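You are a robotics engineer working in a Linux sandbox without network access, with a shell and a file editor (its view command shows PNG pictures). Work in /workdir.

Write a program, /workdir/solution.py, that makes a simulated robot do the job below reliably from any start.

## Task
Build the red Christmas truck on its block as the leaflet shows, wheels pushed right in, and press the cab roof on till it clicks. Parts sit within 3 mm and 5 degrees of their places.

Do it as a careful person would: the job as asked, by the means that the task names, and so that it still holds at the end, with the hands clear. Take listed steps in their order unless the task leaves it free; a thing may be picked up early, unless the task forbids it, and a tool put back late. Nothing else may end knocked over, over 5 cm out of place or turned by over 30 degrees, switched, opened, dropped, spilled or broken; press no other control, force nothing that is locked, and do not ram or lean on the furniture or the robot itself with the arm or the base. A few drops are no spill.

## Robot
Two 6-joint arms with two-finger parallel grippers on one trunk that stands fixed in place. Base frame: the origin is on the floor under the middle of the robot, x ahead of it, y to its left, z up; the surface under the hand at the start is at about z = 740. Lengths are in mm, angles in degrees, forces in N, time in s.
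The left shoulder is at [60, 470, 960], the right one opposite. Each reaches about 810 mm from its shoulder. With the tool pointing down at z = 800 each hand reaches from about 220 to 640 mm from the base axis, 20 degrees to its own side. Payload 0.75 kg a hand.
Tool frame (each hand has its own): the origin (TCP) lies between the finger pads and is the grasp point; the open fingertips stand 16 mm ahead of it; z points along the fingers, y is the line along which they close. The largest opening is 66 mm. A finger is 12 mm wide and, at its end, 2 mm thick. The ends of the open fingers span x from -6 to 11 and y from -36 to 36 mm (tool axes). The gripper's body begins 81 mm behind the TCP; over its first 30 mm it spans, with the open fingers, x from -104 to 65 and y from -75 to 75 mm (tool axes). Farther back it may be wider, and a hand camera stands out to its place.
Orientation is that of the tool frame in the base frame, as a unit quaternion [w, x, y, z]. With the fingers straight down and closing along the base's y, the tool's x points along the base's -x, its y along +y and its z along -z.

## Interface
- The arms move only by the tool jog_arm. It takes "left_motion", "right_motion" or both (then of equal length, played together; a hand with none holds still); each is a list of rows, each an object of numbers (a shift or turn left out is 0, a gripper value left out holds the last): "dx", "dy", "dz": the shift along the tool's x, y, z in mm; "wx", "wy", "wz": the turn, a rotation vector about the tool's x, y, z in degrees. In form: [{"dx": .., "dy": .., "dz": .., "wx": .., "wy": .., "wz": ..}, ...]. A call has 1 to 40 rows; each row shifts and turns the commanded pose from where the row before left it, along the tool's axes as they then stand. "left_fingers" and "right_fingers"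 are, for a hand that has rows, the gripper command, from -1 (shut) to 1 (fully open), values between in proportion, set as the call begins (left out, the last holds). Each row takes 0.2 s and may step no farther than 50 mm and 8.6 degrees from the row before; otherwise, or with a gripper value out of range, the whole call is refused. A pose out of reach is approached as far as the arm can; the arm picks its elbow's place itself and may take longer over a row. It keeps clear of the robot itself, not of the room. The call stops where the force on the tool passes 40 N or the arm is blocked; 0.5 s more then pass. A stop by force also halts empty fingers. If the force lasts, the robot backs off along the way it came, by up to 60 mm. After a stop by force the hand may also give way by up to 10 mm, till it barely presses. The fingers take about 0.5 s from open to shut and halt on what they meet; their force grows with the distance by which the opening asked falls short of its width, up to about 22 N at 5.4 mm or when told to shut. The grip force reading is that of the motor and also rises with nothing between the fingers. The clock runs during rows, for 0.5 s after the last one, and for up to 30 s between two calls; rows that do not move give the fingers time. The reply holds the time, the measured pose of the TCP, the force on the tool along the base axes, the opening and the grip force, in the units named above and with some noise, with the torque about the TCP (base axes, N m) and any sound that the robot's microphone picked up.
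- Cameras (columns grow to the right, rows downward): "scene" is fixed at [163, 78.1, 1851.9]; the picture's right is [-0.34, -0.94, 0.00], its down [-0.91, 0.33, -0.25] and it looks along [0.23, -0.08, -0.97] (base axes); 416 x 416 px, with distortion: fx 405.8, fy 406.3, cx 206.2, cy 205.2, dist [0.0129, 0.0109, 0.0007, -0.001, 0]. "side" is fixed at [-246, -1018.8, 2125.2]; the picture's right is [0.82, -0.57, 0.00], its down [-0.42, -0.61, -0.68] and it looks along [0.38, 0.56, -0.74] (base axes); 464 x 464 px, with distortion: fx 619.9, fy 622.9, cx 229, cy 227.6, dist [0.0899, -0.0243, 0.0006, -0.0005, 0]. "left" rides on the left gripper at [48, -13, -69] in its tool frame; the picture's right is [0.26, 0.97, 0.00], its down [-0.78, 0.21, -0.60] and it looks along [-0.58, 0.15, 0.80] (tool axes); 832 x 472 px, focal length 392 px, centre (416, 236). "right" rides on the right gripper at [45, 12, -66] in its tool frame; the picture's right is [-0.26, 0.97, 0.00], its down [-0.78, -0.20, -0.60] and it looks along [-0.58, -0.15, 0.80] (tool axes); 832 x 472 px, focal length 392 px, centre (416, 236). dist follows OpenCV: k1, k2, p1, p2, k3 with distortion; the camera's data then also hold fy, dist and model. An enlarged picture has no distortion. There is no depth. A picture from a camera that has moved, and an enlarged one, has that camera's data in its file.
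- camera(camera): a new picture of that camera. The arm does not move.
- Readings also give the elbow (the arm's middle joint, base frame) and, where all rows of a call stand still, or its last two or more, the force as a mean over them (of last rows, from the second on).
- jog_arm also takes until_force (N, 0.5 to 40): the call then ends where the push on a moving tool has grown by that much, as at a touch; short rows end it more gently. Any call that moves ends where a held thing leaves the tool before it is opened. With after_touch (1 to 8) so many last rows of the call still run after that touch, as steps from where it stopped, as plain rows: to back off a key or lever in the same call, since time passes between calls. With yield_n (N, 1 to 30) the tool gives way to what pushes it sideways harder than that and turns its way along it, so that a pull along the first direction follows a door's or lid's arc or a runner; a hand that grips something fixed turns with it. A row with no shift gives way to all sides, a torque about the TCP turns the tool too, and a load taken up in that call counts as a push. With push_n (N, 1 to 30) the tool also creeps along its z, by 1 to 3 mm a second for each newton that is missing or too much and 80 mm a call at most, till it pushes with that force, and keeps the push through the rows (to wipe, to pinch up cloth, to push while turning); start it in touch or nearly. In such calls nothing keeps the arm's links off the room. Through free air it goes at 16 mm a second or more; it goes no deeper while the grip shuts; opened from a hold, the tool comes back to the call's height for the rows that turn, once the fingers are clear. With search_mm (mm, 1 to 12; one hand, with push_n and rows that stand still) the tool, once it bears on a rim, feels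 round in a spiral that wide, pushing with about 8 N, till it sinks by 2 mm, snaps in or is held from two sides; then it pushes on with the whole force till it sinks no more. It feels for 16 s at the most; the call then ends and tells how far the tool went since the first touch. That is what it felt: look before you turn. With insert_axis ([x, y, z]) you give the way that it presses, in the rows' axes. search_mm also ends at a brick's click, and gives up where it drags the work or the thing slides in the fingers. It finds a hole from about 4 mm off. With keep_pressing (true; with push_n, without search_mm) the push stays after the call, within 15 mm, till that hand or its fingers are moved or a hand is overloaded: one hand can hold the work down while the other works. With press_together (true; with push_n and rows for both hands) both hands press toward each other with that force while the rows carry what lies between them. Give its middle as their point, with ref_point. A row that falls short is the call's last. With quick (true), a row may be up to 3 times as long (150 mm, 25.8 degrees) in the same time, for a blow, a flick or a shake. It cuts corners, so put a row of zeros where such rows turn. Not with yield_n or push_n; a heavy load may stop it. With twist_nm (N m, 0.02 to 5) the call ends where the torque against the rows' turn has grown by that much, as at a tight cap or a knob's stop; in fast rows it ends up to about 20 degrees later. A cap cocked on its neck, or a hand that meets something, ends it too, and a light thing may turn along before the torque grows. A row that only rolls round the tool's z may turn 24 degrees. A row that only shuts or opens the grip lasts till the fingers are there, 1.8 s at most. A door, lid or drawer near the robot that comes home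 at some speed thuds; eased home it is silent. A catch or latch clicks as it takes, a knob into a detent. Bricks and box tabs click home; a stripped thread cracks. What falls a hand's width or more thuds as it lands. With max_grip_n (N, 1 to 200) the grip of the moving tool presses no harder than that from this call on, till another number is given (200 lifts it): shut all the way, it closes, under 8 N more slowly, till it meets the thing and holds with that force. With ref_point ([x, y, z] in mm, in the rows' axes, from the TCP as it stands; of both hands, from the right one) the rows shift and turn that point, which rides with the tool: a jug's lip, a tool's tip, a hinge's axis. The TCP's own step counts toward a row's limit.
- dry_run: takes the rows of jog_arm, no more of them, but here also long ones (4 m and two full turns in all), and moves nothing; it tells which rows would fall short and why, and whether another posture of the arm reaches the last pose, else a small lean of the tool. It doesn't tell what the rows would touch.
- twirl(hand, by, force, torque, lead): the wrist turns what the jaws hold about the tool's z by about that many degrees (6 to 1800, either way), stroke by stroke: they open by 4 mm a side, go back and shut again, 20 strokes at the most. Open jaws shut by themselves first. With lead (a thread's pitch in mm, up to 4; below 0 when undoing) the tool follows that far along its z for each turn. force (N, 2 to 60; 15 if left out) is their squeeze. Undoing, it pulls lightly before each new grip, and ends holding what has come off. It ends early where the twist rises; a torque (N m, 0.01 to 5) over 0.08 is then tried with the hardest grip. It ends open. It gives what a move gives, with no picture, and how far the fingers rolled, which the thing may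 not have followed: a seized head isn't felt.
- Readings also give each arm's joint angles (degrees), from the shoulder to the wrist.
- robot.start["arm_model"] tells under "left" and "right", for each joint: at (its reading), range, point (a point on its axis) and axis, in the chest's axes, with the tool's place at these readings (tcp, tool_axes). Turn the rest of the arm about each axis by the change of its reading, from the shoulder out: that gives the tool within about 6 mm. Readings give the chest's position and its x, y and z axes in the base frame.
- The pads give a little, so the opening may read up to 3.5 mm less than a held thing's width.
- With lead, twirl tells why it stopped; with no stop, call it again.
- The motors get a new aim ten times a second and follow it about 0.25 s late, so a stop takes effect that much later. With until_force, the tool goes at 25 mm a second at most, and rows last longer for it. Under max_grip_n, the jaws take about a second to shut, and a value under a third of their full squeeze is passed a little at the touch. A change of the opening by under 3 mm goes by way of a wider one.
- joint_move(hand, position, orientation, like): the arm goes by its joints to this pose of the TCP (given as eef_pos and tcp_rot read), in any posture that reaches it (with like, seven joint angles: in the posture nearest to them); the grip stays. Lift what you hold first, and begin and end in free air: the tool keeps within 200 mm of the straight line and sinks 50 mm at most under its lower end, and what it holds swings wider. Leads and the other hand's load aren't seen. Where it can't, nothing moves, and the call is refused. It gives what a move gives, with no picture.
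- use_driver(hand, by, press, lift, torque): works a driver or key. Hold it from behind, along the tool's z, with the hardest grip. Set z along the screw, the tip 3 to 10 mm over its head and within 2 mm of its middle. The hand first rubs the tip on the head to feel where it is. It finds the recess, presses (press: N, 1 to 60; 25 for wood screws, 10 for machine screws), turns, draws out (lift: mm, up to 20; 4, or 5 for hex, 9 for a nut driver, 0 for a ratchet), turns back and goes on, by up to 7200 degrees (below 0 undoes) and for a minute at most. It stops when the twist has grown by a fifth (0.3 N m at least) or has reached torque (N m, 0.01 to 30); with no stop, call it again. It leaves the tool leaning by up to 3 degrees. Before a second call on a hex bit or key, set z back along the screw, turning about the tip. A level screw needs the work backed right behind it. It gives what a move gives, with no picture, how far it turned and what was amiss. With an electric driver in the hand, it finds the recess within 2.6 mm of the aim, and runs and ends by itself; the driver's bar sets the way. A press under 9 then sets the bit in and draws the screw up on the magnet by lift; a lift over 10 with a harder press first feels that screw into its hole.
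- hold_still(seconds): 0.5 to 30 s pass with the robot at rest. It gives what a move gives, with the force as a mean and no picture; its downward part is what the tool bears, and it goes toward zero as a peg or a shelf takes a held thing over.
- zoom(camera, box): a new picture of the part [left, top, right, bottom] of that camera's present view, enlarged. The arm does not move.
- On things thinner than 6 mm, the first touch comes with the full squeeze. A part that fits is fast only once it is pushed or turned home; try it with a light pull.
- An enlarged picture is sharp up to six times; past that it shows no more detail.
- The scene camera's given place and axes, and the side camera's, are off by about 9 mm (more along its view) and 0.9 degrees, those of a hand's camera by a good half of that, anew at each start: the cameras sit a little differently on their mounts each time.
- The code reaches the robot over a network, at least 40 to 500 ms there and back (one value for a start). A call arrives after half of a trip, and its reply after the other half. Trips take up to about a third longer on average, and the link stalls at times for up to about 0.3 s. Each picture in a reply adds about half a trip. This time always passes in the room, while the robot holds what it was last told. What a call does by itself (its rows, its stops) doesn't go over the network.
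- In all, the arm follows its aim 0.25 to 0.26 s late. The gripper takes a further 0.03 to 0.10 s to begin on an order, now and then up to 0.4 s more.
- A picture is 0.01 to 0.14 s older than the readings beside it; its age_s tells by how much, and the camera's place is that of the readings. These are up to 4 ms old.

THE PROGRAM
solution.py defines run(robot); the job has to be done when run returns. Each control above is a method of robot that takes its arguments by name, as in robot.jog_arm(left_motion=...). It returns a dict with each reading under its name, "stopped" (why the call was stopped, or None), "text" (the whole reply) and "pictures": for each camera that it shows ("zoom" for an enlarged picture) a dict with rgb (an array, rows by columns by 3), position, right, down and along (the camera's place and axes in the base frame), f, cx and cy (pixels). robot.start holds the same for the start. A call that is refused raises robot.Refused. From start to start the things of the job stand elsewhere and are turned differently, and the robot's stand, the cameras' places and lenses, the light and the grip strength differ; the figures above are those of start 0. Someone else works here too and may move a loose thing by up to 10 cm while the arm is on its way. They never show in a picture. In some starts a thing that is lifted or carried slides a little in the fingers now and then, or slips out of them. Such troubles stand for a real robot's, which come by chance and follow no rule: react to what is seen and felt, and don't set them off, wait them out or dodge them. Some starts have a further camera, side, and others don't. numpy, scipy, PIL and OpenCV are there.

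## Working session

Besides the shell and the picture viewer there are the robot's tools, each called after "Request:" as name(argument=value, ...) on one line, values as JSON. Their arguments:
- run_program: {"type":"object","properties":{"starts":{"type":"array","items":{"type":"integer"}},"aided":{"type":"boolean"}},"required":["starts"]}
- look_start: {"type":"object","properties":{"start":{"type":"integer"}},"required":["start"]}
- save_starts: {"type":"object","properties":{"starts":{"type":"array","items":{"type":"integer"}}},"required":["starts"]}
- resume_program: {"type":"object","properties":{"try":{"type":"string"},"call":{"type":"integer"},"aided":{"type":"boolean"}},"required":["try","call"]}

Start 0 reads:
time: 0.0
left_eef_pos: [390.1, 146.5, 977.9]
left_tcp_rot: [-0.006, 0.002, 1.0, 0.006]
left_contact_force: [0.4, -0.1, 0.4]
left_torque: [-0.01, 0.01, -0.04]
left_grip_width: 65.9
left_grasp_force: 0.1
left_joint angles: [44.4, 22.1, 0.0, 75.2, 0.0, 83.7, 44.1]
left_elbow: [180.0, 352.0, 1216.2]
right_eef_pos: [380.7, -168.1, 978.1]
right_tcp_rot: [-0.006, -0.002, 1.0, -0.005]
right_contact_force: [0.6, 0.2, 0.0]
right_torque: [0.0, 0.02, 0.0]
right_grip_width: 65.9
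right_grasp_force: 0.0
right_joint angles: [43.2, 17.7, 0.0, 81.8, 0.1, 81.4, 42.9]
right_elbow: [168.1, -369.1, 1228.1]
chest position: [0.1, 0.0, 960.0]
chest axes: [[1.0, 0.0, 0.0], [0.0, 1.0, 0.0], [0.0, 0.0, 1.0]]
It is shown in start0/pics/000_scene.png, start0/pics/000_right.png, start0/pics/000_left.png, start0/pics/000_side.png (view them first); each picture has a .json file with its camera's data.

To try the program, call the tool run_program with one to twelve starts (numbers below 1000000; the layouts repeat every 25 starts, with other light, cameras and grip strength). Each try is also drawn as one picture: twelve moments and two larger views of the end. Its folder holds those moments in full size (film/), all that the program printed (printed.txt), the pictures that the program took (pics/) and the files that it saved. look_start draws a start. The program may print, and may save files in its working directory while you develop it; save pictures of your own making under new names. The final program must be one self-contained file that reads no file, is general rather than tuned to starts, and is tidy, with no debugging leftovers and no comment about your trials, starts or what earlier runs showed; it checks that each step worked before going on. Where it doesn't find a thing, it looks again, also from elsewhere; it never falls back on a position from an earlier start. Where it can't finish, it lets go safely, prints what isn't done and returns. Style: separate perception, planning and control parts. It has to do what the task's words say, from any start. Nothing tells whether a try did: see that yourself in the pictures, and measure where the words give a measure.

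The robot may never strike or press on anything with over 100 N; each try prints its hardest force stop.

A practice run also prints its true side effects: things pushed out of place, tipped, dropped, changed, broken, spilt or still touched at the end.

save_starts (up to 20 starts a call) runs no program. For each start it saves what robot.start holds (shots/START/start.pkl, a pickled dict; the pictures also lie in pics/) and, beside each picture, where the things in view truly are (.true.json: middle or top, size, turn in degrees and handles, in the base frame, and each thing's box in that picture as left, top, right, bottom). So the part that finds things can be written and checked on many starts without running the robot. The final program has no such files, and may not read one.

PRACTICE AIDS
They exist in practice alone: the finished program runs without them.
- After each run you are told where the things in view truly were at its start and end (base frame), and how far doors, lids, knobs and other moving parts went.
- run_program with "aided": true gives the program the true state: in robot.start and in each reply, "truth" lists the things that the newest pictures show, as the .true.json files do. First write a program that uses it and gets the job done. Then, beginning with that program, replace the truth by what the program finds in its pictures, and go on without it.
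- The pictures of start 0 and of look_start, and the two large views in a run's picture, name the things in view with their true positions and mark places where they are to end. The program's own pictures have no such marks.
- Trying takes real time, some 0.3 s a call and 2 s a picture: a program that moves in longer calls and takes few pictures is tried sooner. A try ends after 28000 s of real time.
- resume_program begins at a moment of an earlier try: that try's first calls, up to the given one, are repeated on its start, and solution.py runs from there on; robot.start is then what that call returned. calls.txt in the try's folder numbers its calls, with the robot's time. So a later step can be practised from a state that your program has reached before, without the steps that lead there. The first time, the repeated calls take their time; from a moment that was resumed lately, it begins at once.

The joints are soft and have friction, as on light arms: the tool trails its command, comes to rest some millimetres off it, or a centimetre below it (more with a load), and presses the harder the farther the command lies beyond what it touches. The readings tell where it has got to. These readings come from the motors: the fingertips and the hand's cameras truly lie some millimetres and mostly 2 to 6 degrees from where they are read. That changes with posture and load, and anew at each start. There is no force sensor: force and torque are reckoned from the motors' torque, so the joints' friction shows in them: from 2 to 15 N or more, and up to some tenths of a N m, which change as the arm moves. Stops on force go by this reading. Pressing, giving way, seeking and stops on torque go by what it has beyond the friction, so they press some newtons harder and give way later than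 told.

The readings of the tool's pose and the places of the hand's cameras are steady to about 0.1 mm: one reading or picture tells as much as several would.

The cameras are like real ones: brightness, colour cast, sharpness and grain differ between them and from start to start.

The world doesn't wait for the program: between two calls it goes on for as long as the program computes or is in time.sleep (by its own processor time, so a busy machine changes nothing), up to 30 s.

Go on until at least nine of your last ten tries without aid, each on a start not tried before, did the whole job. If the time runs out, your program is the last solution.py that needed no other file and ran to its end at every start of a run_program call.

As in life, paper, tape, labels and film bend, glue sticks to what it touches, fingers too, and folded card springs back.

```bash
cd /workdir; ls -laR . | head -60; cat start0/pics/*.json; nproc; free -g; python3 -V; pip list 2>/dev/null
```

```text
.:
total 16
drwxr-xr-x  4 agent agent 4096 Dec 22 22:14 .
drwxr-xr-x 22 root  root  4096 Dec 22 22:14 ..
drwxr-xr-x  2 agent agent 4096 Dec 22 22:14 pics
drwxr-xr-x  3 agent agent 4096 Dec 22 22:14 start0

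./pics:
total 8
drwxr-xr-x 2 agent agent 4096 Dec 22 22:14 .
drwxr-xr-x 4 agent agent 4096 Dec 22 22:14 ..

./start0:
total 12
drwxr-xr-x 3 agent agent 4096 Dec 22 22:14 .
drwxr-xr-x 4 agent agent 4096 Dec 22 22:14 ..
drwxr-xr-x 2 agent agent 4096 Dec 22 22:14 pics

./start0/pics:
total 1656
drwxr-xr-x 2 agent agent   4096 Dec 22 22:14 .
drwxr-xr-x 3 agent agent   4096 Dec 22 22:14 ..
-rw-r--r-- 1 agent agent    194 Jan  1  1970 000_left.json
-rw-r--r-- 1 agent agent 537893 Jan  1  1970 000_left.png
-rw-r--r-- 1 agent agent    197 Jan  1  1970 000_right.json
-rw-r--r-- 1 agent agent 494838 Jan  1  1970 000_right.png
-rw-r--r-- 1 agent agent    270 Jan  1  1970 000_scene.json
-rw-r--r-- 1 agent agent 271493 Jan  1  1970 000_scene.png
-rw-r--r-- 1 agent agent    278 Jan  1  1970 000_side.json
-rw-r--r-- 1 agent agent 359475 Jan  1  1970 000_side.png
{"position": [343.4, 133.6, 1047.7], "right": [-0.253, 0.9673, 0.0144], "down": [0.7825, 0.1959, 0.5911], "along": [0.569, 0.1608, -0.8065], "f": 391.9, "cx": 416.0, "cy": 236.0, "age_s": 0.046}{"position": [335.8, -155.4, 1044.8], "right": [0.25, 0.9681, -0.0126], "down": [0.7839, -0.1948, 0.5895], "along": [0.5683, -0.1573, -0.8076], "f": 391.9, "cx": 416.0, "cy": 236.0, "age_s": 0.037}{"position": [163.0, 78.1, 1851.9], "right": [-0.3416, -0.9398, 0.0], "down": [-0.911, 0.3311, -0.246], "along": [0.2312, -0.084, -0.9693], "f": 405.8, "cx": 206.2, "cy": 205.2, "fy": 406.3, "dist": [0.0129, 0.0109, 0.0007, -0.001, 0], "model": "radial", "age_s": 0.077}{"position": [-246.0, -1018.8, 2125.2], "right": [0.8232, -0.5678, 0.0], "down": [-0.4184, -0.6066, -0.6761], "along": [0.3839, 0.5565, -0.7368], "f": 619.9, "cx": 229.0, "cy": 227.6, "fy": 622.9, "dist": [0.0899, -0.0243, 0.0006, -0.0005, 0], "model": "radial", "age_s": 0.106}2
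               total        used        free      shared  buff/cache   available
Mem:               3           0           3           0           0           3
Swap:              0           0           0
Python 3.13.15
```

View /workdir/start0/pics/000_scene.png

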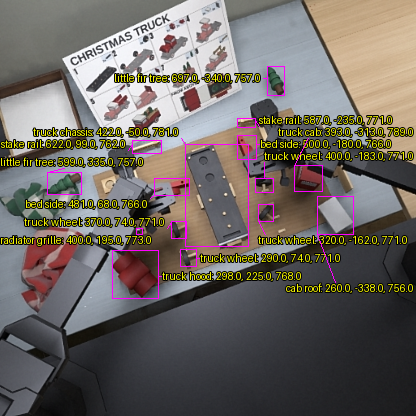

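View /workdir/start0/pics/000_right.png

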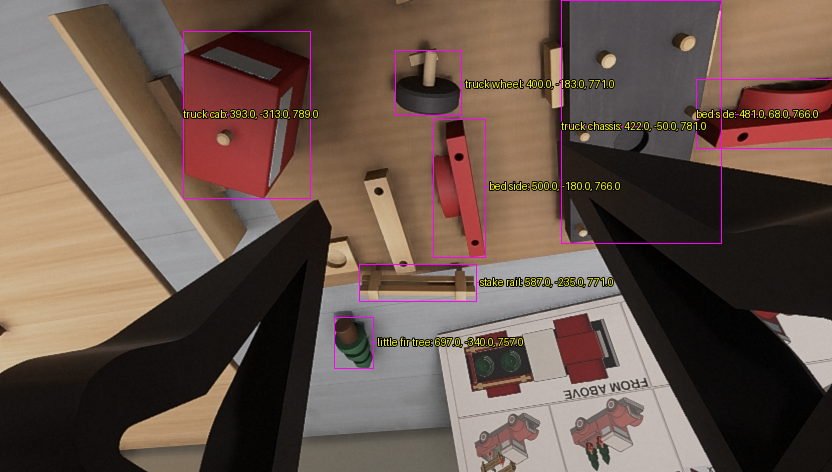

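View /workdir/start0/pics/000_left.png

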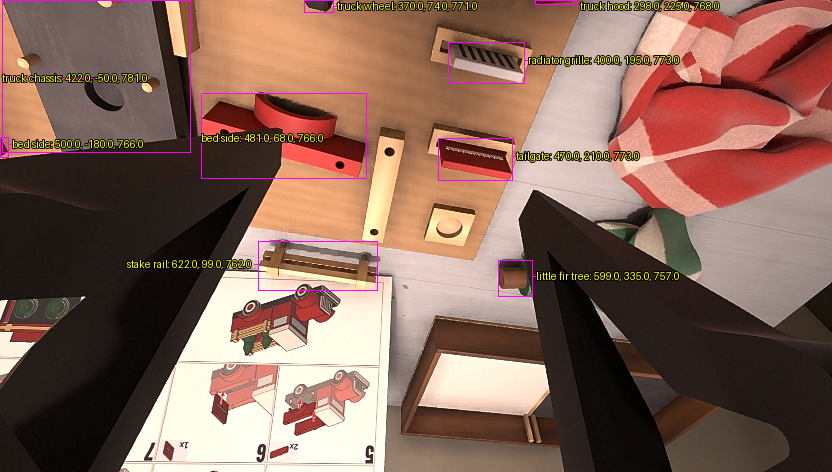

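View /workdir/start0/pics/000_side.png

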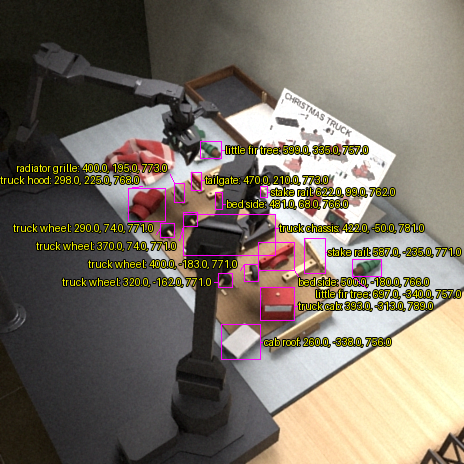

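Request:
save_starts(starts=[0,1,2,3,4,5,6,7,8,9,10,11,12,13,14,15,16,17,18,19])

```text
shots/0: start.pkl, pics/000_scene.true.json, pics/000_right.true.json, pics/000_left.true.json, pics/000_side.true.json
shots/1: start.pkl, pics/000_scene.true.json, pics/000_right.true.json, pics/000_left.true.json, pics/000_side.true.json
shots/2: start.pkl, pics/000_scene.true.json, pics/000_right.true.json, pics/000_left.true.json, pics/000_side.true.json
shots/3: start.pkl, pics/000_scene.true.json, pics/000_right.true.json, pics/000_left.true.json, pics/000_side.true.json
shots/4: start.pkl, pics/000_scene.true.json, pics/000_right.true.json, pics/000_left.true.json, pics/000_side.true.json
shots/5: start.pkl, pics/000_scene.true.json, pics/000_right.true.json, pics/000_left.true.json, pics/000_side.true.json
shots/6: start.pkl, pics/000_scene.true.json, pics/000_right.true.json, pics/000_left.true.json, pics/000_side.true.json
shots/7: start.pkl, pics/000_scene.true.json, pics/000_right.true.json, pics/000_left.true.json, pics/000_side.true.json
shots/8: start.pkl, pics/000_scene.true.json, pics/000_right.true.json, pics/000_left.true.json, pics/000_side.true.json
shots/9: start.pkl, pics/000_scene.true.json, pics/000_right.true.json, pics/000_left.true.json, pics/000_side.true.json
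shots/10: start.pkl, pics/000_scene.true.json, pics/000_right.true.json, pics/000_left.true.json, pics/000_side.true.json
shots/11: start.pkl, pics/000_scene.true.json, pics/000_right.true.json, pics/000_left.true.json, pics/000_side.true.json
shots/12: start.pkl, pics/000_scene.true.json, pics/000_right.true.json, pics/000_left.true.json, pics/000_side.true.json
shots/13: start.pkl, pics/000_scene.true.json, pics/000_right.true.json, pics/000_left.true.json, pics/000_side.true.json
shots/14: start.pkl, pics/000_scene.true.json, pics/000_right.true.json, pics/000_left.true.json, pics/000_side.true.json
shots/15: start.pkl, pics/000_scene.true.json, pics/000_right.true.json, pics/000_left.true.json, pics/000_side.true.json
shots/16: start.pkl, pics/000_scene.true.json, pics/000_right.true.json, pics/000_left.true.json, pics/000_side.true.json
shots/17: start.pkl, pics/000_scene.true.json, pics/000_right.true.json, pics/000_left.true.json, pics/000_side.true.json
shots/18: start.pkl, pics/000_scene.true.json, pics/000_right.true.json, pics/000_left.true.json, pics/000_side.true.json
shots/19: start.pkl, pics/000_scene.true.json, pics/000_right.true.json, pics/000_left.true.json, pics/000_side.true.json
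```

Request:
save_starts(starts=[20,21,22,23,24])

```text
shots/20: start.pkl, pics/000_scene.true.json, pics/000_right.true.json, pics/000_left.true.json, pics/000_side.true.json
shots/21: start.pkl, pics/000_scene.true.json, pics/000_right.true.json, pics/000_left.true.json, pics/000_side.true.json
shots/22: start.pkl, pics/000_scene.true.json, pics/000_right.true.json, pics/000_left.true.json, pics/000_side.true.json
shots/23: start.pkl, pics/000_scene.true.json, pics/000_right.true.json, pics/000_left.true.json, pics/000_side.true.json
shots/24: start.pkl, pics/000_scene.true.json, pics/000_right.true.json, pics/000_left.true.json, pics/000_side.true.json
```

```bash
cd /workdir; ls -R shots/0; cat shots/0/pics/000_scene.true.json; echo; python3 -c "
import pickle
d=pickle.load(open('shots/0/start.pkl','rb'))
for k,v in d.items():
    if k=='pictures':
        for c,p in v.items(): print(c,{a:(b if a!='rgb' else b.shape) for a,b in p.items()})
    else: print(k,repr(v))
"; python3 -c "
import numpy,scipy,cv2,PIL;print(numpy.__version__,scipy.__version__,cv2.__version__,PIL.__version__)
import pkgutil
print([m.name for m in pkgutil.iter_modules() if 'site-packages' in str(m.module_finder)])"; which gcc g++ cc clang; lscpu | head -40
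```

```text
shots/0:
pics
start.pkl

shots/0/pics:
000_left.json
000_left.png
000_left.true.json
000_right.json
000_right.png
000_right.true.json
000_scene.json
000_scene.png
000_scene.true.json
000_side.json
000_side.png
000_side.true.json
{"time_s": 0.0, "things": [{"name": "truck wheel", "centre": [290.0, 74.0, 771.0], "size": [46.0, 36.0, 45.0], "yaw": 180.0, "tilt": 0, "foot_top_z": [749.0, 794.0], "box": [180, 249, 196, 266]}, {"name": "truck wheel", "centre": [370.0, 74.0, 771.0], "size": [46.0, 36.0, 45.0], "yaw": 180.0, "tilt": 0, "foot_top_z": [749.0, 794.0], "box": [171, 221, 186, 238]}, {"name": "bed side", "centre": [481.0, 68.0, 766.0], "size": [116.0, 30.0, 34.0], "yaw": -96.0, "tilt": 0, "foot_top_z": [749.0, 783.0], "box": [154, 178, 189, 195]}, {"name": "stake rail", "centre": [622.0, 99.0, 762.0], "size": [112.0, 12.0, 44.0], "yaw": 89.0, "tilt": 0, "foot_top_z": [740.0, 784.0], "box": [132, 140, 161, 153]}, {"name": "little fir tree", "centre": [599.0, 335.0, 757.0], "size": [38.0, 38.0, 100.0], "yaw": 8.0, "tilt": 94, "foot_top_z": [732.0, 783.0], "box": [47, 172, 81, 194]}, {"name": "truck wheel", "centre": [320.0, -162.0, 771.0], "size": [46.0, 36.0, 45.0], "yaw": 119.0, "tilt": 0, "foot_top_z": [749.0, 794.0], "box": [258, 204, 273, 221]}, {"name": "truck wheel", "centre": [400.0, -183.0, 771.0], "size": [46.0, 36.0, 45.0], "yaw": 72.0, "tilt": 0, "foot_top_z": [749.0, 794.0], "box": [255, 178, 273, 192]}, {"name": "bed side", "centre": [500.0, -180.0, 766.0], "size": [116.0, 30.0, 34.0], "yaw": 0.0, "tilt": 0, "foot_top_z": [749.0, 783.0], "box": [237, 135, 256, 159]}, {"name": "stake rail", "centre": [587.0, -235.0, 771.0], "size": [112.0, 12.0, 44.0], "yaw": 79.0, "tilt": 0, "foot_top_z": [749.0, 793.0], "box": [237, 118, 255, 127]}, {"name":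 "little fir tree", "centre": [697.0, -340.0, 757.0], "size": [38.0, 38.0, 100.0], "yaw": -92.0, "tilt": 96, "foot_top_z": [732.0, 781.0], "box": [267, 66, 284, 95]}, {"name": "truck hood", "centre": [298.0, 225.0, 768.0], "size": [70.0, 116.0, 38.0], "yaw": 115.0, "tilt": 0, "foot_top_z": [749.0, 786.0], "box": [112, 250, 158, 298]}, {"name": "truck cab", "centre": [393.0, -313.0, 789.0], "size": [56.0, 84.0, 80.0], "yaw": 57.0, "tilt": 0, "foot_top_z": [749.0, 829.0], "box": [294, 165, 322, 191]}, {"name": "radiator grille", "centre": [400.0, 195.0, 773.0], "size": [6.0, 46.0, 44.0], "yaw": 0.0, "tilt": 0, "foot_top_z": [751.0, 795.0], "box": [136, 228, 142, 234]}, {"name": "tailgate", "centre": [470.0, 210.0, 773.0], "size": [6.0, 54.0, 44.0], "yaw": 0.0, "tilt": 0, "foot_top_z": [751.0, 795.0]}, {"name": "cab roof", "centre": [260.0, -338.0, 756.0], "size": [58.0, 88.0, 14.0], "yaw": -79.0, "tilt": 0, "foot_top_z": [749.0, 763.0], "box": [317, 196, 353, 234]}, {"name": "truck chassis", "centre": [422.0, -50.0, 781.0], "size": [270.0, 84.0, 32.0], "yaw": 0.0, "tilt": 0, "foot_top_z": [765.0, 797.0], "box": [185, 144, 248, 246]}]}
stopped None
text 'time: 0.0\nleft_eef_pos: [390.1, 146.5, 977.9]\nleft_tcp_rot: [-0.006, 0.002, 1.0, 0.006]\nleft_contact_force: [0.4, -0.1, 0.4]\nleft_torque: [-0.01, 0.01, -0.04]\nleft_grip_width: 65.9\nleft_grasp_force: 0.1\nleft_joint angles: [44.4, 22.1, 0.0, 75.2, 0.0, 83.7, 44.1]\nleft_elbow: [180.0, 352.0, 1216.2]\nright_eef_pos: [380.7, -168.1, 978.1]\nright_tcp_rot: [-0.006, -0.002, 1.0, -0.005]\nright_contact_force: [0.6, 0.2, 0.0]\nright_torque: [0.0, 0.02, 0.0]\nright_grip_width: 65.9\nright_grasp_force: 0.0\nright_joint angles: [43.2, 17.7, 0.0, 81.8, 0.1, 81.4, 42.9]\nright_elbow: [168.1, -369.1, 1228.1]\nchest position: [0.1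, 0.0, 960.0]\nchest axes: [[1.0, 0.0, 0.0], [0.0, 1.0, 0.0], [0.0, 0.0, 1.0]]'
time 0.0
left_eef_pos [390.1, 146.5, 977.9]
left_tcp_rot [-0.006, 0.002, 1.0, 0.006]
left_contact_force [0.4, -0.1, 0.4]
left_torque [-0.01, 0.01, -0.04]
left_grip_width 65.9
left_grasp_force 0.1
left_joint angles [44.4, 22.1, 0.0, 75.2, 0.0, 83.7, 44.1]
left_elbow [180.0, 352.0, 1216.2]
right_eef_pos [380.7, -168.1, 978.1]
right_tcp_rot [-0.006, -0.002, 1.0, -0.005]
right_contact_force [0.6, 0.2, 0.0]
right_torque [0.0, 0.02, 0.0]
right_grip_width 65.9
right_grasp_force 0.0
right_joint angles [43.2, 17.7, 0.0, 81.8, 0.1, 81.4, 42.9]
right_elbow [168.1, -369.1, 1228.1]
chest position [0.1, 0.0, 960.0]
chest axes [[1.0, 0.0, 0.0], [0.0, 1.0, 0.0], [0.0, 0.0, 1.0]]
scene {'position': array([ 163. ,   78.1, 1851.9]), 'right': array([-0.3416, -0.9398,  0.    ]), 'down': array([-0.911 ,  0.3311, -0.246 ]), 'along': array([ 0.2312, -0.084 , -0.9693]), 'f': 405.8, 'cx': 206.2, 'cy': 205.2, 'fy': 406.3, 'dist': array([ 0.0129,  0.0109,  0.0007, -0.001 ,  0.    ]), 'model': 'radial', 'age_s': 0.077, 'rgb': (416, 416, 3)}
right {'position': array([ 335.8, -155.4, 1044.8]), 'right': array([ 0.25  ,  0.9681, -0.0126]), 'down': array([ 0.7839, -0.1948,  0.5895]), 'along': array([ 0.5683, -0.1573, -0.8076]), 'f': 391.9, 'cx': 416.0, 'cy': 236.0, 'age_s': 0.037, 'rgb': (472, 832, 3)}
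left {'position': array([ 343.4,  133.6, 1047.7]), 'right': array([-0.253 ,  0.9673,  0.0144]), 'down': array([0.7825, 0.1959, 0.5911]), 'along': array([ 0.569 ,  0.1608, -0.8065]), 'f': 391.9, 'cx': 416.0, 'cy': 236.0, 'age_s': 0.046, 'rgb': (472, 832, 3)}
side {'position': array([ -246. , -1018.8,  2125.2]), 'right': array([ 0.8232, -0.5678,  0.    ]), 'down': array([-0.4184, -0.6066, -0.6761]), 'along': array([ 0.3839,  0.5565, -0.7368]), 'f': 619.9, 'cx': 229.0, 'cy': 227.6, 'fy': 622.9, 'dist': array([ 0.0899, -0.0243,  0.0006, -0.0005,  0.    ]), 'model': 'radial', 'age_s': 0.106, 'rgb': (464, 464, 3)}
arm_model {'left': {'at': [44.42, 22.07, 0.01, 75.21, 0.0, 83.7, 44.12], 'range': [[-175.0, 175.0], [-104.0, 70.0], [0.0, 0.0], [2.0, 178.0], [-175.0, 175.0], [-105.0, 126.0], [-175.0, 175.0]], 'point': [[60.0, 470.0, -48.0], [60.0, 470.0, 0.0], [60.0, 470.0, 0.0], [179.9, 352.5, 255.7], [321.6, 213.6, 230.3], [392.5, 144.2, 217.6], [391.2, 145.5, 112.9]], 'axis': [[0.0, 0.0, -1.0], [0.6999, 0.7142, 0.0], [0.0, 0.0, 0.0], [0.6999, 0.7142, 0.0], [-0.7085, 0.6943, 0.1267], [0.6999, 0.7142, 0.0001], [0.0121, -0.012, 0.9999]], 'slides': [False, False, False, False, False, False, False], 'tcp': [390.1, 146.6, 17.9], 'tool_axes': [[-0.9999, 0.0044, 0.0114], [0.0045, 0.9999, 0.0119], [-0.0113, 0.012, -0.9999]]}, 'right': {'at': [43.21, 17.74, 0.0, 81.82, 0.11, 81.42, 42.89], 'range': [[-175.0, 175.0], [-104.0, 70.0], [0.0, 0.0], [2.0, 178.0], [-175.0, 175.0], [-105.0, 126.0], [-175.0, 175.0]], 'point': [[60.0, -470.0, -48.0], [60.0, -470.0, 0.0], [60.0, -470.0, 0.0], [168.0, -368.6, 267.6], [311.7, -233.6, 234.4], [383.6, -166.0, 217.8], [382.1, -167.1, 113.1]], 'axis': [[0.0, 0.0, 1.0], [-0.6847, 0.7289, 0.0], [0.0, 0.0, 0.0], [-0.6847, 0.7289, 0.0], [0.7187, 0.6752, -0.166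], [-0.6844, 0.7291, 0.002], [-0.0138, -0.0102, -0.9999]], 'slides': [False, False, False, False, False, False, False], 'tcp': [380.9, -168.1, 18.1], 'tool_axes': [[-0.9999, -0.0043, 0.013], [-0.0045, 0.9999, -0.0102], [-0.013, -0.0102, -0.9999]]}}
2.3.5 1.16.1 4.12.0 12.3.0
['OpenGL', 'PIL', 'absl', 'etils', 'fsspec', 'glfw', 'importlib_resources', 'mujoco', 'numpy', 'scipy', 'typing_extensions', 'zipp']which: no gcc in (/usr/local/sbin:/usr/local/bin:/usr/sbin:/usr/bin:/sbin:/bin)
which: no g++ in (/usr/local/sbin:/usr/local/bin:/usr/sbin:/usr/bin:/sbin:/bin)
which: no cc in (/usr/local/sbin:/usr/local/bin:/usr/sbin:/usr/bin:/sbin:/bin)
which: no clang in (/usr/local/sbin:/usr/local/bin:/usr/sbin:/usr/bin:/sbin:/bin)
bash: lscpu: command not found
```

```bash
cd /workdir; cat > solution.py <<'E'
import pickle, numpy as np
from PIL import Image
def run(robot):
    out=[]
    for i,(cam,box) in enumerate([('scene',[55,0,250,140]),('scene',[75,45,145,115]),('scene',[125,25,195,95]),('scene',[170,10,240,80]),('scene',[90,85,160,155]),('scene',[135,65,205,135]),('scene',[175,50,245,120]),('scene',[170,135,290,255]),('scene',[90,90,370,300])]):
        r=robot.zoom(camera=cam,box=box)
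        p=r['pictures']['zoom']
        print(r['text'], p['rgb'].shape,{k:v for k,v in p.items() if k!='rgb'}, r.keys())
    print(robot.start.get('truth'))
    print([a for a in dir(robot) if not a.startswith('_')])
E
python3 - <<'E'
from PIL import Image
import numpy as np, pickle
ims=[pickle.load(open(f'shots/{i}/start.pkl','rb'))['pictures']['scene']['rgb'] for i in range(25)]
print([i.shape for i in ims])
for k in range(3):
    W=Image.new('RGB',(1800,1800))
    for j in range(9):
        if k*9+j<25: W.paste(Image.fromarray(ims[k*9+j]).resize((600,600),Image.LANCZOS),(600*(j%3),600*(j//3)))
    W.save(f'/tmp/sheet{k}.png')
E
```

```text
[(416, 416, 3), (416, 416, 3), (416, 416, 3), (416, 416, 3), (416, 416, 3), (416, 416, 3), (416, 416, 3), (416, 416, 3), (416, 416, 3), (416, 416, 3), (416, 416, 3), (416, 416, 3), (416, 416, 3), (416, 416, 3), (416, 416, 3), (416, 416, 3), (416, 416, 3), (416, 416, 3), (416, 416, 3), (416, 416, 3), (416, 416, 3), (416, 416, 3), (416, 416, 3), (416, 416, 3), (416, 416, 3)]
```

Request:
run_program(starts=[0], aided=true)

```text
start 0: the program ran to its end; ended at 3 s after 9 calls; force stops 0; side effects: none; picture: runs/003_start0/film.png
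truly, at the start (base frame, mm): truck wheel middle [290.0, 74.0, 771.0], turned 180.0 degrees; truck wheel middle [370.0, 74.0, 771.0], turned 180.0 degrees; bed side middle [481.0, 68.0, 766.0], turned -96.0 degrees; stake rail middle [622.0, 99.0, 762.0], turned 89.0 degrees; little fir tree middle [599.0, 335.0, 757.0], turned 8.0 degrees; truck wheel middle [320.0, -162.0, 771.0], turned 119.0 degrees; truck wheel middle [400.0, -183.0, 771.0], turned 72.0 degrees; bed side middle [500.0, -180.0, 766.0], turned 0.0 degrees; stake rail middle [587.0, -235.0, 771.0], turned 79.0 degrees; little fir tree middle [697.0, -340.0, 757.0], turned -92.0 degrees; truck hood middle [298.0, 225.0, 768.0], turned 115.0 degrees; truck cab middle [393.0, -313.0, 789.0], turned 57.0 degrees; radiator grille middle [400.0, 195.0, 773.0], turned 0.0 degrees; tailgate middle [470.0, 210.0, 773.0], turned 0.0 degrees; cab roof middle [260.0, -338.0, 756.0], turned -79.0 degrees; truck chassis middle [422.0, -50.0, 781.0], turned 0.0 degrees
truly, at the end (base frame, mm): truck wheel middle [290.0, 74.0, 771.0], turned 180.0 degrees; truck wheel middle [370.0, 74.0, 771.0], turned 180.0 degrees; bed side middle [481.0, 68.0, 766.0], turned -96.0 degrees; stake rail middle [622.0, 99.0, 762.0], turned 89.0 degrees; little fir tree middle [599.0, 335.0, 757.0], turned 8.0 degrees; truck wheel middle [320.0, -162.0, 771.0], turned 119.0 degrees; truck wheel middle [400.0, -183.0, 771.0], turned 72.0 degrees; bed side middle [500.0, -180.0, 766.0], turned 0.0 degrees; stake rail middle [587.0, -235.0, 771.0], turned 79.0 degrees; little fir tree middle [697.0, -340.0, 757.0], turned -92.0 degrees; truck hood middle [298.0, 225.0, 768.0], turned 115.0 degrees; truck cab middle [393.0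, -313.0, 789.0], turned 57.0 degrees; radiator grille middle [400.0, 195.0, 773.0], turned 0.0 degrees; tailgate middle [470.0, 210.0, 773.0], turned 0.0 degrees; cab roof middle [260.0, -338.0, 756.0], turned -79.0 degrees; truck chassis middle [422.0, -50.0, 781.0], turned 0.0 degrees
0.911 ,  0.3311, -0.246 ]), 'along': array([ 0.2312, -0.084 , -0.9693]), 'f': 603.8, 'cx': 172.5, 'cy': 223.1, 'age_s': 0.046} dict_keys(['stopped', 'text', '1.49 times; it has an f, cx and cy of its own', 'truth', 'pictures'])
[{'name': 'truck wheel', 'centre': [290.0, 74.0, 771.0], 'size': [46.0, 36.0, 45.0], 'yaw': 180.0, 'tilt': 0, 'foot_top_z': [749.0, 794.0]}, {'name': 'truck wheel', 'centre': [370.0, 74.0, 771.0], 'size': [46.0, 36.0, 45.0], 'yaw': 180.0, 'tilt': 0, 'foot_top_z': [749.0, 794.0]}, {'name': 'bed side', 'centre': [481.0, 68.0, 766.0], 'size': [116.0, 30.0, 34.0], 'yaw': -96.0, 'tilt': 0, 'foot_top_z': [749.0, 783.0]}, {'name': 'stake rail', 'centre': [622.0, 99.0, 762.0], 'size': [112.0, 12.0, 44.0], 'yaw': 89.0, 'tilt': 0, 'foot_top_z': [740.0, 784.0]}, {'name': 'little fir tree', 'centre': [599.0, 335.0, 757.0], 'size': [38.0, 38.0, 100.0], 'yaw': 8.0, 'tilt': 94, 'foot_top_z': [732.0, 783.0]}, {'name': 'truck wheel', 'centre': [320.0, -162.0, 771.0], 'size': [46.0, 36.0, 45.0], 'yaw': 119.0, 'tilt': 0, 'foot_top_z': [749.0, 794.0]}, {'name': 'truck wheel', 'centre': [400.0, -183.0, 771.0], 'size': [46.0, 36.0, 45.0], 'yaw': 72.0, 'tilt': 0, 'foot_top_z': [749.0, 794.0]}, {'name': 'bed side', 'centre': [500.0, -180.0, 766.0], 'size': [116.0, 30.0, 34.0], 'yaw': 0.0, 'tilt': 0, 'foot_top_z': [749.0, 783.0]}, {'name': 'stake rail', 'centre': [587.0, -235.0, 771.0], 'size': [112.0, 12.0, 44.0], 'yaw': 79.0, 'tilt': 0, 'foot_top_z': [749.0, 793.0]}, {'name': 'little fir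 tree', 'centre': [697.0, -340.0, 757.0], 'size': [38.0, 38.0, 100.0], 'yaw': -92.0, 'tilt': 96, 'foot_top_z': [732.0, 781.0]}, {'name': 'truck hood', 'centre': [298.0, 225.0, 768.0], 'size': [70.0, 116.0, 38.0], 'yaw': 115.0, 'tilt': 0, 'foot_top_z': [749.0, 786.0]}, {'name': 'truck cab', 'centre': [393.0, -313.0, 789.0], 'size': [56.0, 84.0, 80.0], 'yaw': 57.0, 'tilt': 0, 'foot_top_z': [749.0, 829.0]}, {'name': 'radiator grille', 'centre': [400.0, 195.0, 773.0], 'size': [6.0, 46.0, 44.0], 'yaw': 0.0, 'tilt': 0, 'foot_top_z': [751.0, 795.0]}, {'name': 'tailgate', 'centre': [470.0, 210.0, 773.0], 'size': [6.0, 54.0, 44.0], 'yaw': 0.0, 'tilt': 0, 'foot_top_z': [751.0, 795.0]}, {'name': 'cab roof', 'centre': [260.0, -338.0, 756.0], 'size': [58.0, 88.0, 14.0], 'yaw': -79.0, 'tilt': 0, 'foot_top_z': [749.0, 763.0]}, {'name': 'truck chassis', 'centre': [422.0, -50.0, 781.0], 'size': [270.0, 84.0, 32.0], 'yaw': 0.0, 'tilt': 0, 'foot_top_z': [765.0, 797.0]}]
['Refused', 'start']
```

View /tmp/sheet0.png

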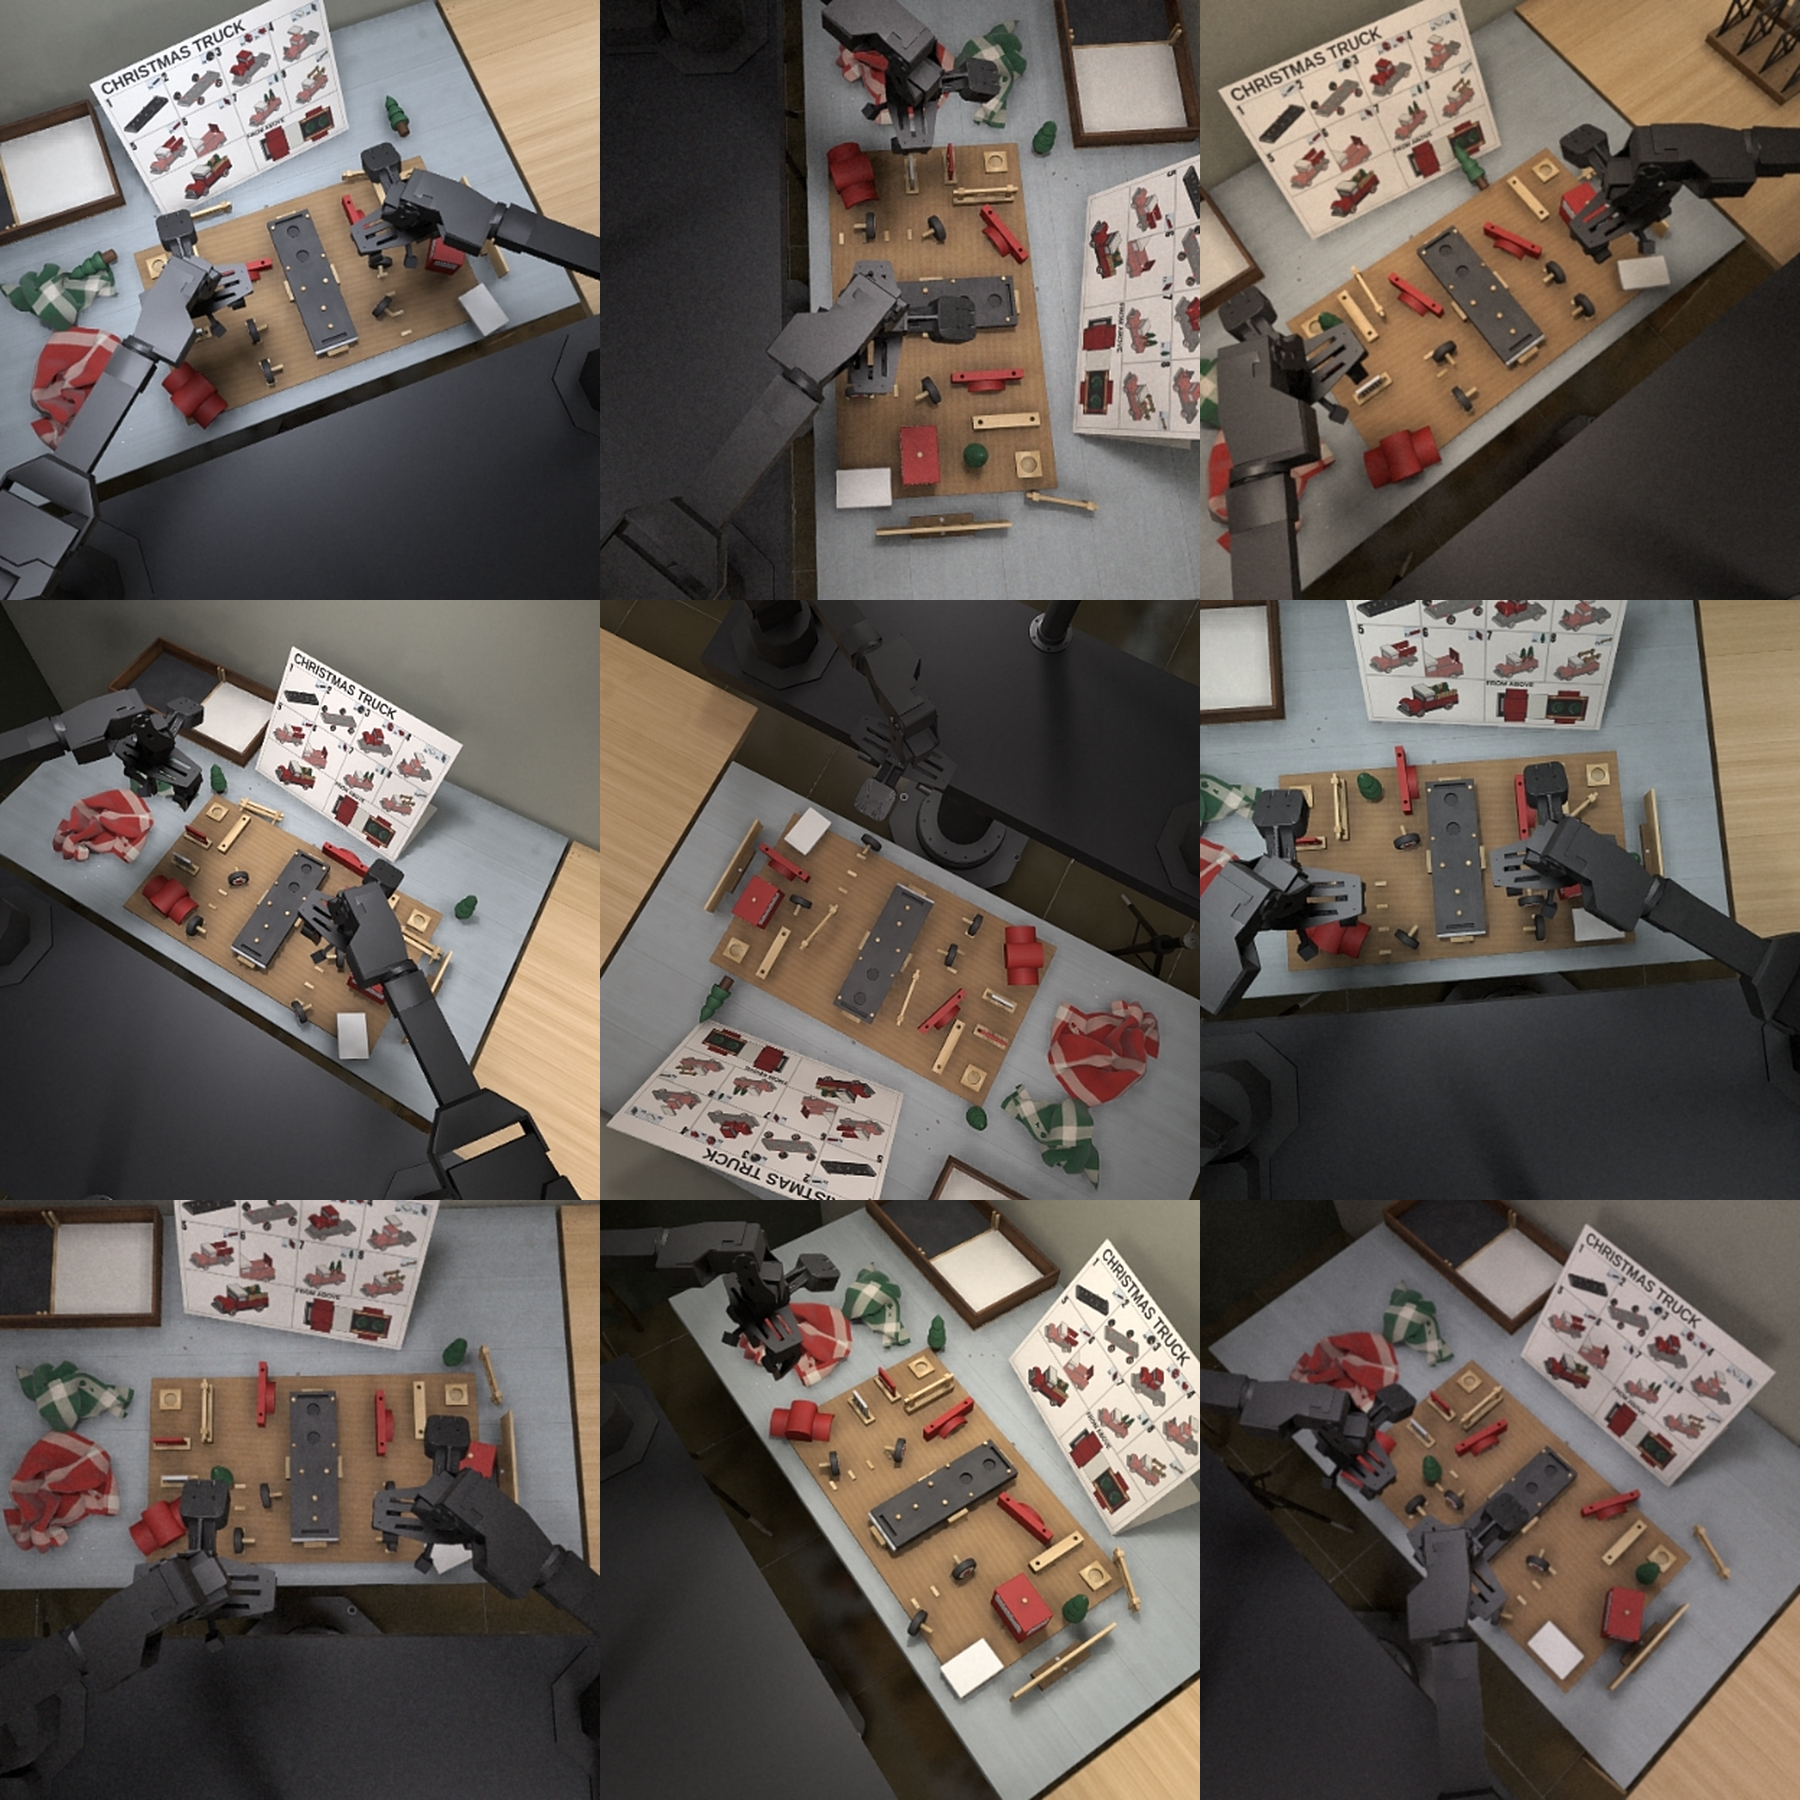

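```bash
cd /workdir; ls -R runs | head -50; cat runs/003_start0/printed.txt | cut -c1-600 | head -20; cat runs/003_start0/calls.txt; python3 - <<'E'
import json,glob
for s in range(25):
    th={}
    for f in glob.glob(f'shots/{s}/pics/*.true.json'):
        for t in json.load(open(f))['things']:
            th[(t['name'],tuple(t['centre']))]=t
    ch=[t for t in th.values() if t['name']=='truck chassis'][0]
    print(s,len(th),'chassis',ch['centre'],ch['yaw'])
    for n in ['truck wheel','bed side','stake rail','little fir tree','truck hood','truck cab','cab roof','radiator grille','tailgate']:
        print('   ',n,' | '.join(f"{[int(x) for x in t['centre']]} y{t['yaw']:.0f} t{t['tilt']}" for t in th.values() if t['name']==n))
E
```

```text
runs:
003_start0

runs/003_start0:
calls.txt
film
film.png
pics
printed.txt
solution.py

runs/003_start0/film:
00_0s.png
01_0s.png
02_0s.png
03_0s.png
04_0s.png
05_0s.png
06_3s.png
07_3s.png
08_3s.png
09_3s.png
10_3s.png
11_3s.png

runs/003_start0/pics:
000_left.json
000_left.png
000_right.json
000_right.png
000_scene.json
000_scene.png
000_side.json
000_side.png
001_zoom.json
001_zoom.png
002_zoom.json
002_zoom.png
003_zoom.json
003_zoom.png
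004_zoom.json
004_zoom.png
005_zoom.json
005_zoom.png
006_zoom.json
006_zoom.png
007_zoom.json
007_zoom.png
008_zoom.json
008_zoom.png
2.14 times; it has an f, cx and cy of its own (416, 416, 3) {'position': array([ 163. ,   78.1, 1851.9]), 'right': array([-0.3416, -0.9398,  0.    ]), 'down': array([-0.911 ,  0.3311, -0.246 ]), 'along': array([ 0.2312, -0.084 , -0.9693]), 'f': 868.2, 'cx': 322.2, 'cy': 450.0, 'age_s': 0.104} dict_keys(['stopped', 'text', '2.14 times; it has an f, cx and cy of its own', 'truth', 'pictures'])
5.96 times; it has an f, cx and cy of its own (416, 416, 3) {'position': array([ 163. ,   78.1, 1851.9]), 'right': array([-0.3416, -0.9398,  0.    ]), 'down': array([-0.911 ,  0.3311, -0.246 ]), 'along': array([ 0.2312, -0.084 , -0.9693]), 'f': 2420.2, 'cx': 779.7, 'cy': 952.1, 'age_s': 0.102} dict_keys(['stopped', 'text', '5.96 times; it has an f, cx and cy of its own', 'truth', 'pictures'])
5.95 times; it has an f, cx and cy of its own (416, 416, 3) {'position': array([ 163. ,   78.1, 1851.9]), 'right': array([-0.3416, -0.9398,  0.    ]), 'down': array([-0.911 ,  0.3311, -0.246 ]), 'along': array([ 0.2312, -0.084 , -0.9693]), 'f': 2414.5, 'cx': 481.9, 'cy': 1069.3, 'age_s': 0.044} dict_keys(['stopped', 'text', '5.95 times; it has an f, cx and cy of its own', 'truth', 'pictures'])
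5.95 times; it has an f, cx and cy of its own (416, 416, 3) {'position': array([ 163. ,   78.1, 1851.9]), 'right': array([-0.3416, -0.9398,  0.    ]), 'down': array([-0.911 ,  0.3311, -0.246 ]), 'along': array([ 0.2312, -0.084 , -0.9693]), 'f': 2414.5, 'cx': 214.6, 'cy': 1158.1, 'age_s': 0.052} dict_keys(['stopped', 'text', '5.95 times; it has an f, cx and cy of its own', 'truth', 'pictures'])
5.96 times; it has an f, cx and cy of its own (416, 416, 3) {'position': array([ 163. ,   78.1, 1851.9]), 'right': array([-0.3416, -0.9398,  0.    ]), 'down': array([-0.911 ,  0.3311, -0.246 ]), 'along': array([ 0.2312, -0.084 , -0.9693]), 'f': 2417.3, 'cx': 690.7, 'cy': 714.3, 'age_s': 0.07} dict_keys(['stopped', 'text', '5.96 times; it has an f, cx and cy of its own', 'truth', 'pictures'])
5.94 times; it has an f, cx and cy of its own (416, 416, 3) {'position': array([ 163. ,   78.1, 1851.9]), 'right': array([-0.3416, -0.9398,  0.    ]), 'down': array([-0.911 ,  0.3311, -0.246 ]), 'along': array([ 0.2312, -0.084 , -0.9693]), 'f': 2411.8, 'cx': 422.6, 'cy': 831.9, 'age_s': 0.078} dict_keys(['stopped', 'text', '5.94 times; it has an f, cx and cy of its own', 'truth', 'pictures'])
5.94 times; it has an f, cx and cy of its own (416, 416, 3) {'position': array([ 163. ,   78.1, 1851.9]), 'right': array([-0.3416, -0.9398,  0.    ]), 'down': array([-0.911 ,  0.3311, -0.246 ]), 'along': array([ 0.2312, -0.084 , -0.9693]), 'f': 2411.8, 'cx': 185.0, 'cy': 920.6, 'age_s': 0.096} dict_keys(['stopped', 'text', '5.94 times; it has an f, cx and cy of its own', 'truth', 'pictures'])
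3.47 times; it has an f, cx and cy of its own (416, 416, 3) {'position': array([ 163. ,   78.1, 1851.9]), 'right': array([-0.3416, -0.9398,  0.    ]), 'down': array([-0.911 ,  0.3311, -0.246 ]), 'along': array([ 0.2312, -0.084 , -0.9693]), 'f': 1406.7, 'cx': 125.3, 'cy': 243.4, 'age_s': 0.104} dict_keys(['stopped', 'text', '3.47 times; it has an f, cx and cy of its own', 'truth', 'pictures'])
1.49 times; it has an f, cx and cy of its own (416, 416, 3) {'position': array([ 163. ,   78.1, 1851.9]), 'right': array([-0.3416, -0.9398,  0.    ]), 'down': array([-0.911 ,  0.3311, -0.246 ]), 'along': array([ 0.2312, -0.084 , -0.9693]), 'f': 603.8, 'cx': 172.5, 'cy': 223.1, 'age_s': 0.046} dict_keys(['stopped', 'text', '1.49 times; it has an f, cx and cy of its own', 'truth', 'pictures'])
[{'name': 'truck wheel', 'centre': [290.0, 74.0, 771.0], 'size': [46.0, 36.0, 45.0], 'yaw': 180.0, 'tilt': 0, 'foot_top_z': [749.0, 794.0]}, {'name': 'truck wheel', 'centre': [370.0, 74.0, 771.0], 'size': [46.0, 36.0, 45.0], 'yaw': 180.0, 'tilt': 0, 'foot_top_z': [749.0, 794.0]}, {'name': 'bed side', 'centre': [481.0, 68.0, 766.0], 'size': [116.0, 30.0, 34.0], 'yaw': -96.0, 'tilt': 0, 'foot_top_z': [749.0, 783.0]}, {'name': 'stake rail', 'centre': [622.0, 99.0, 762.0], 'size': [112.0, 12.0, 44.0], 'yaw': 89.0, 'tilt': 0, 'foot_top_z': [740.0, 784.0]}, {'name': 'little fir tree', 'centre': [599
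['Refused', 'start']
1 0.2 s zoom
2 0.5 s zoom
3 0.8 s zoom
4 1.2 s zoom
5 1.5 s zoom
6 1.9 s zoom
7 2.2 s zoom
8 2.5 s zoom
9 2.9 s zoom
0 16 chassis [422.0, -50.0, 781.0] 0.0
    truck wheel [290, 74, 771] y180 t0 | [370, 74, 771] y180 t0 | [320, -162, 771] y119 t0 | [400, -183, 771] y72 t0
    bed side [481, 68, 766] y-96 t0 | [500, -180, 766] y0 t0
    stake rail [622, 99, 762] y89 t0 | [587, -235, 771] y79 t0
    little fir tree [599, 335, 757] y8 t94 | [697, -340, 757] y-92 t96
    truck hood [298, 225, 768] y115 t0
    truck cab [393, -313, 789] y57 t0
    cab roof [260, -338, 756] y-79 t0
    radiator grille [400, 195, 773] y0 t0
    tailgate [470, 210, 773] y0 t0
1 16 chassis [422.0, -50.0, 781.0] 0.0
    truck wheel [312, 100, 771] y89 t0 | [427, 83, 771] y114 t0 | [290, -174, 771] y0 t0 | [397, -195, 771] y116 t0
    bed side [546, 68, 766] y-58 t0 | [500, -180, 766] y0 t0
    stake rail [525, 145, 775] y0 t0 | [597, -372, 762] y167 t0
    little fir tree [642, 243, 790] y95 t0 | [469, -296, 799] y-169 t0
    truck hood [294, 203, 768] y-164 t0
    truck cab [380, -290, 789] y0 t0
    cab roof [290, -335, 756] y-91 t0
    radiator grille [400, 195, 773] y0 t0
    tailgate [470, 210, 773] y0 t0
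2 16 chassis [472.0, 50.0, 781.0] 0.0
    truck wheel [340, 174, 771] y-180 t0 | [413, 161, 771] y91 t0 | [340, -74, 771] y0 t0 | [420, -74, 771] y0 t0
    bed side [539, 148, 766] y-164 t0 | [517, -57, 766] y-156 t0
    stake rail [593, 205, 771] y176 t0 | [591, -286, 753] y165 t64
    little fir tree [575, 289, 799] y-110 t0 | [697, -98, 767] y-76 t70
    truck hood [327, 318, 768] y-15 t0
    truck cab [473, -198, 789] y83 t0
    cab roof [324, -216, 756] y150 t0
    radiator grille [450, 295, 773] y0 t0
    tailgate [520, 310, 773] y0 t0
3 16 chassis [422.0, 50.0, 781.0] 0.0
    truck wheel [290, 174, 771] y-180 t0 | [438, 176, 771] y-46 t0 | [260, -102, 771] y-121 t0 | [385, -100, 771] y33 t0
    bed side [604, -10, 766] y86 t0 | [478, -38, 766] y174 t0
    stake rail [610, 230, 752] y98 t101 | [502, -234, 753] y-91 t90
    little fir tree [618, 352, 790] y8 t0 | [622, -287, 790] y52 t0
    truck hood [316, 273, 768] y171 t0
    truck cab [380, -190, 789] y0 t0
    cab roof [267, -208, 756] y122 t0
    radiator grille [400, 295, 773] y0 t0
    tailgate [470, 310, 773] y0 t0
4 16 chassis [522.0, 0.0, 781.0] 0.0
    truck wheel [390, 124, 771] y180 t0 | [468, 108, 771] y-172 t0 | [347, -131, 762] y-98 t0 | [522, -195, 771] y-85 t0
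    bed side [574, 160, 766] y159 t0 | [464, -265, 766] y82 t0
    stake rail [578, 81, 771] y-173 t0 | [539, -136, 771] y168 t0
    little fir tree [716, 299, 790] y60 t0 | [758, -251, 760] y80 t87
    truck hood [399, 247, 768] y-61 t0
    truck cab [552, -264, 789] y88 t0
    cab roof [375, -257, 756] y-100 t0
    radiator grille [500, 245, 773] y0 t0
    tailgate [570, 260, 773] y0 t0
5 16 chassis [422.0, 100.0, 781.0] 0.0
    truck wheel [297, 186, 771] y-129 t0 | [469, 185, 771] y-76 t0 | [290, -24, 771] y0 t0 | [348, -24, 771] y-87 t0
    bed side [567, 173, 766] y3 t0 | [500, -30, 766] y0 t0
    stake rail [525, 295, 775] y0 t0 | [480, -109, 771] y-53 t0
    little fir tree [555, 238, 799] y70 t0 | [387, -194, 799] y165 t0
    truck hood [315, 322, 768] y-27 t0
    truck cab [381, -97, 789] y-79 t0
    cab roof [290, -140, 756] y0 t0
    radiator grille [400, 345, 773] y0 t0
    tailgate [470, 360, 773] y0 t0
6 16 chassis [472.0, 0.0, 781.0] 0.0
    truck wheel [340, 124, 771] y180 t0 | [421, 76, 771] y-172 t0 | [340, -124, 771] y0 t0 | [420, -124, 771] y0 t0
    bed side [608, 85, 766] y-2 t0 | [550, -130, 766] y0 t0
    stake rail [575, 195, 775] y0 t0 | [637, -325, 762] y12 t0
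    little fir tree [451, 164, 799] y51 t0 | [676, -260, 790] y-123 t0
    truck hood [371, 271, 768] y31 t0
    truck cab [475, -265, 789] y-13 t0
    cab roof [322, -244, 756] y25 t0
    radiator grille [450, 245, 773] y0 t0
    tailgate [520, 260, 773] y0 t0Traceback (most recent call last):
  File "<stdin>", line 7, in <module>
IndexError: list index out of range
```

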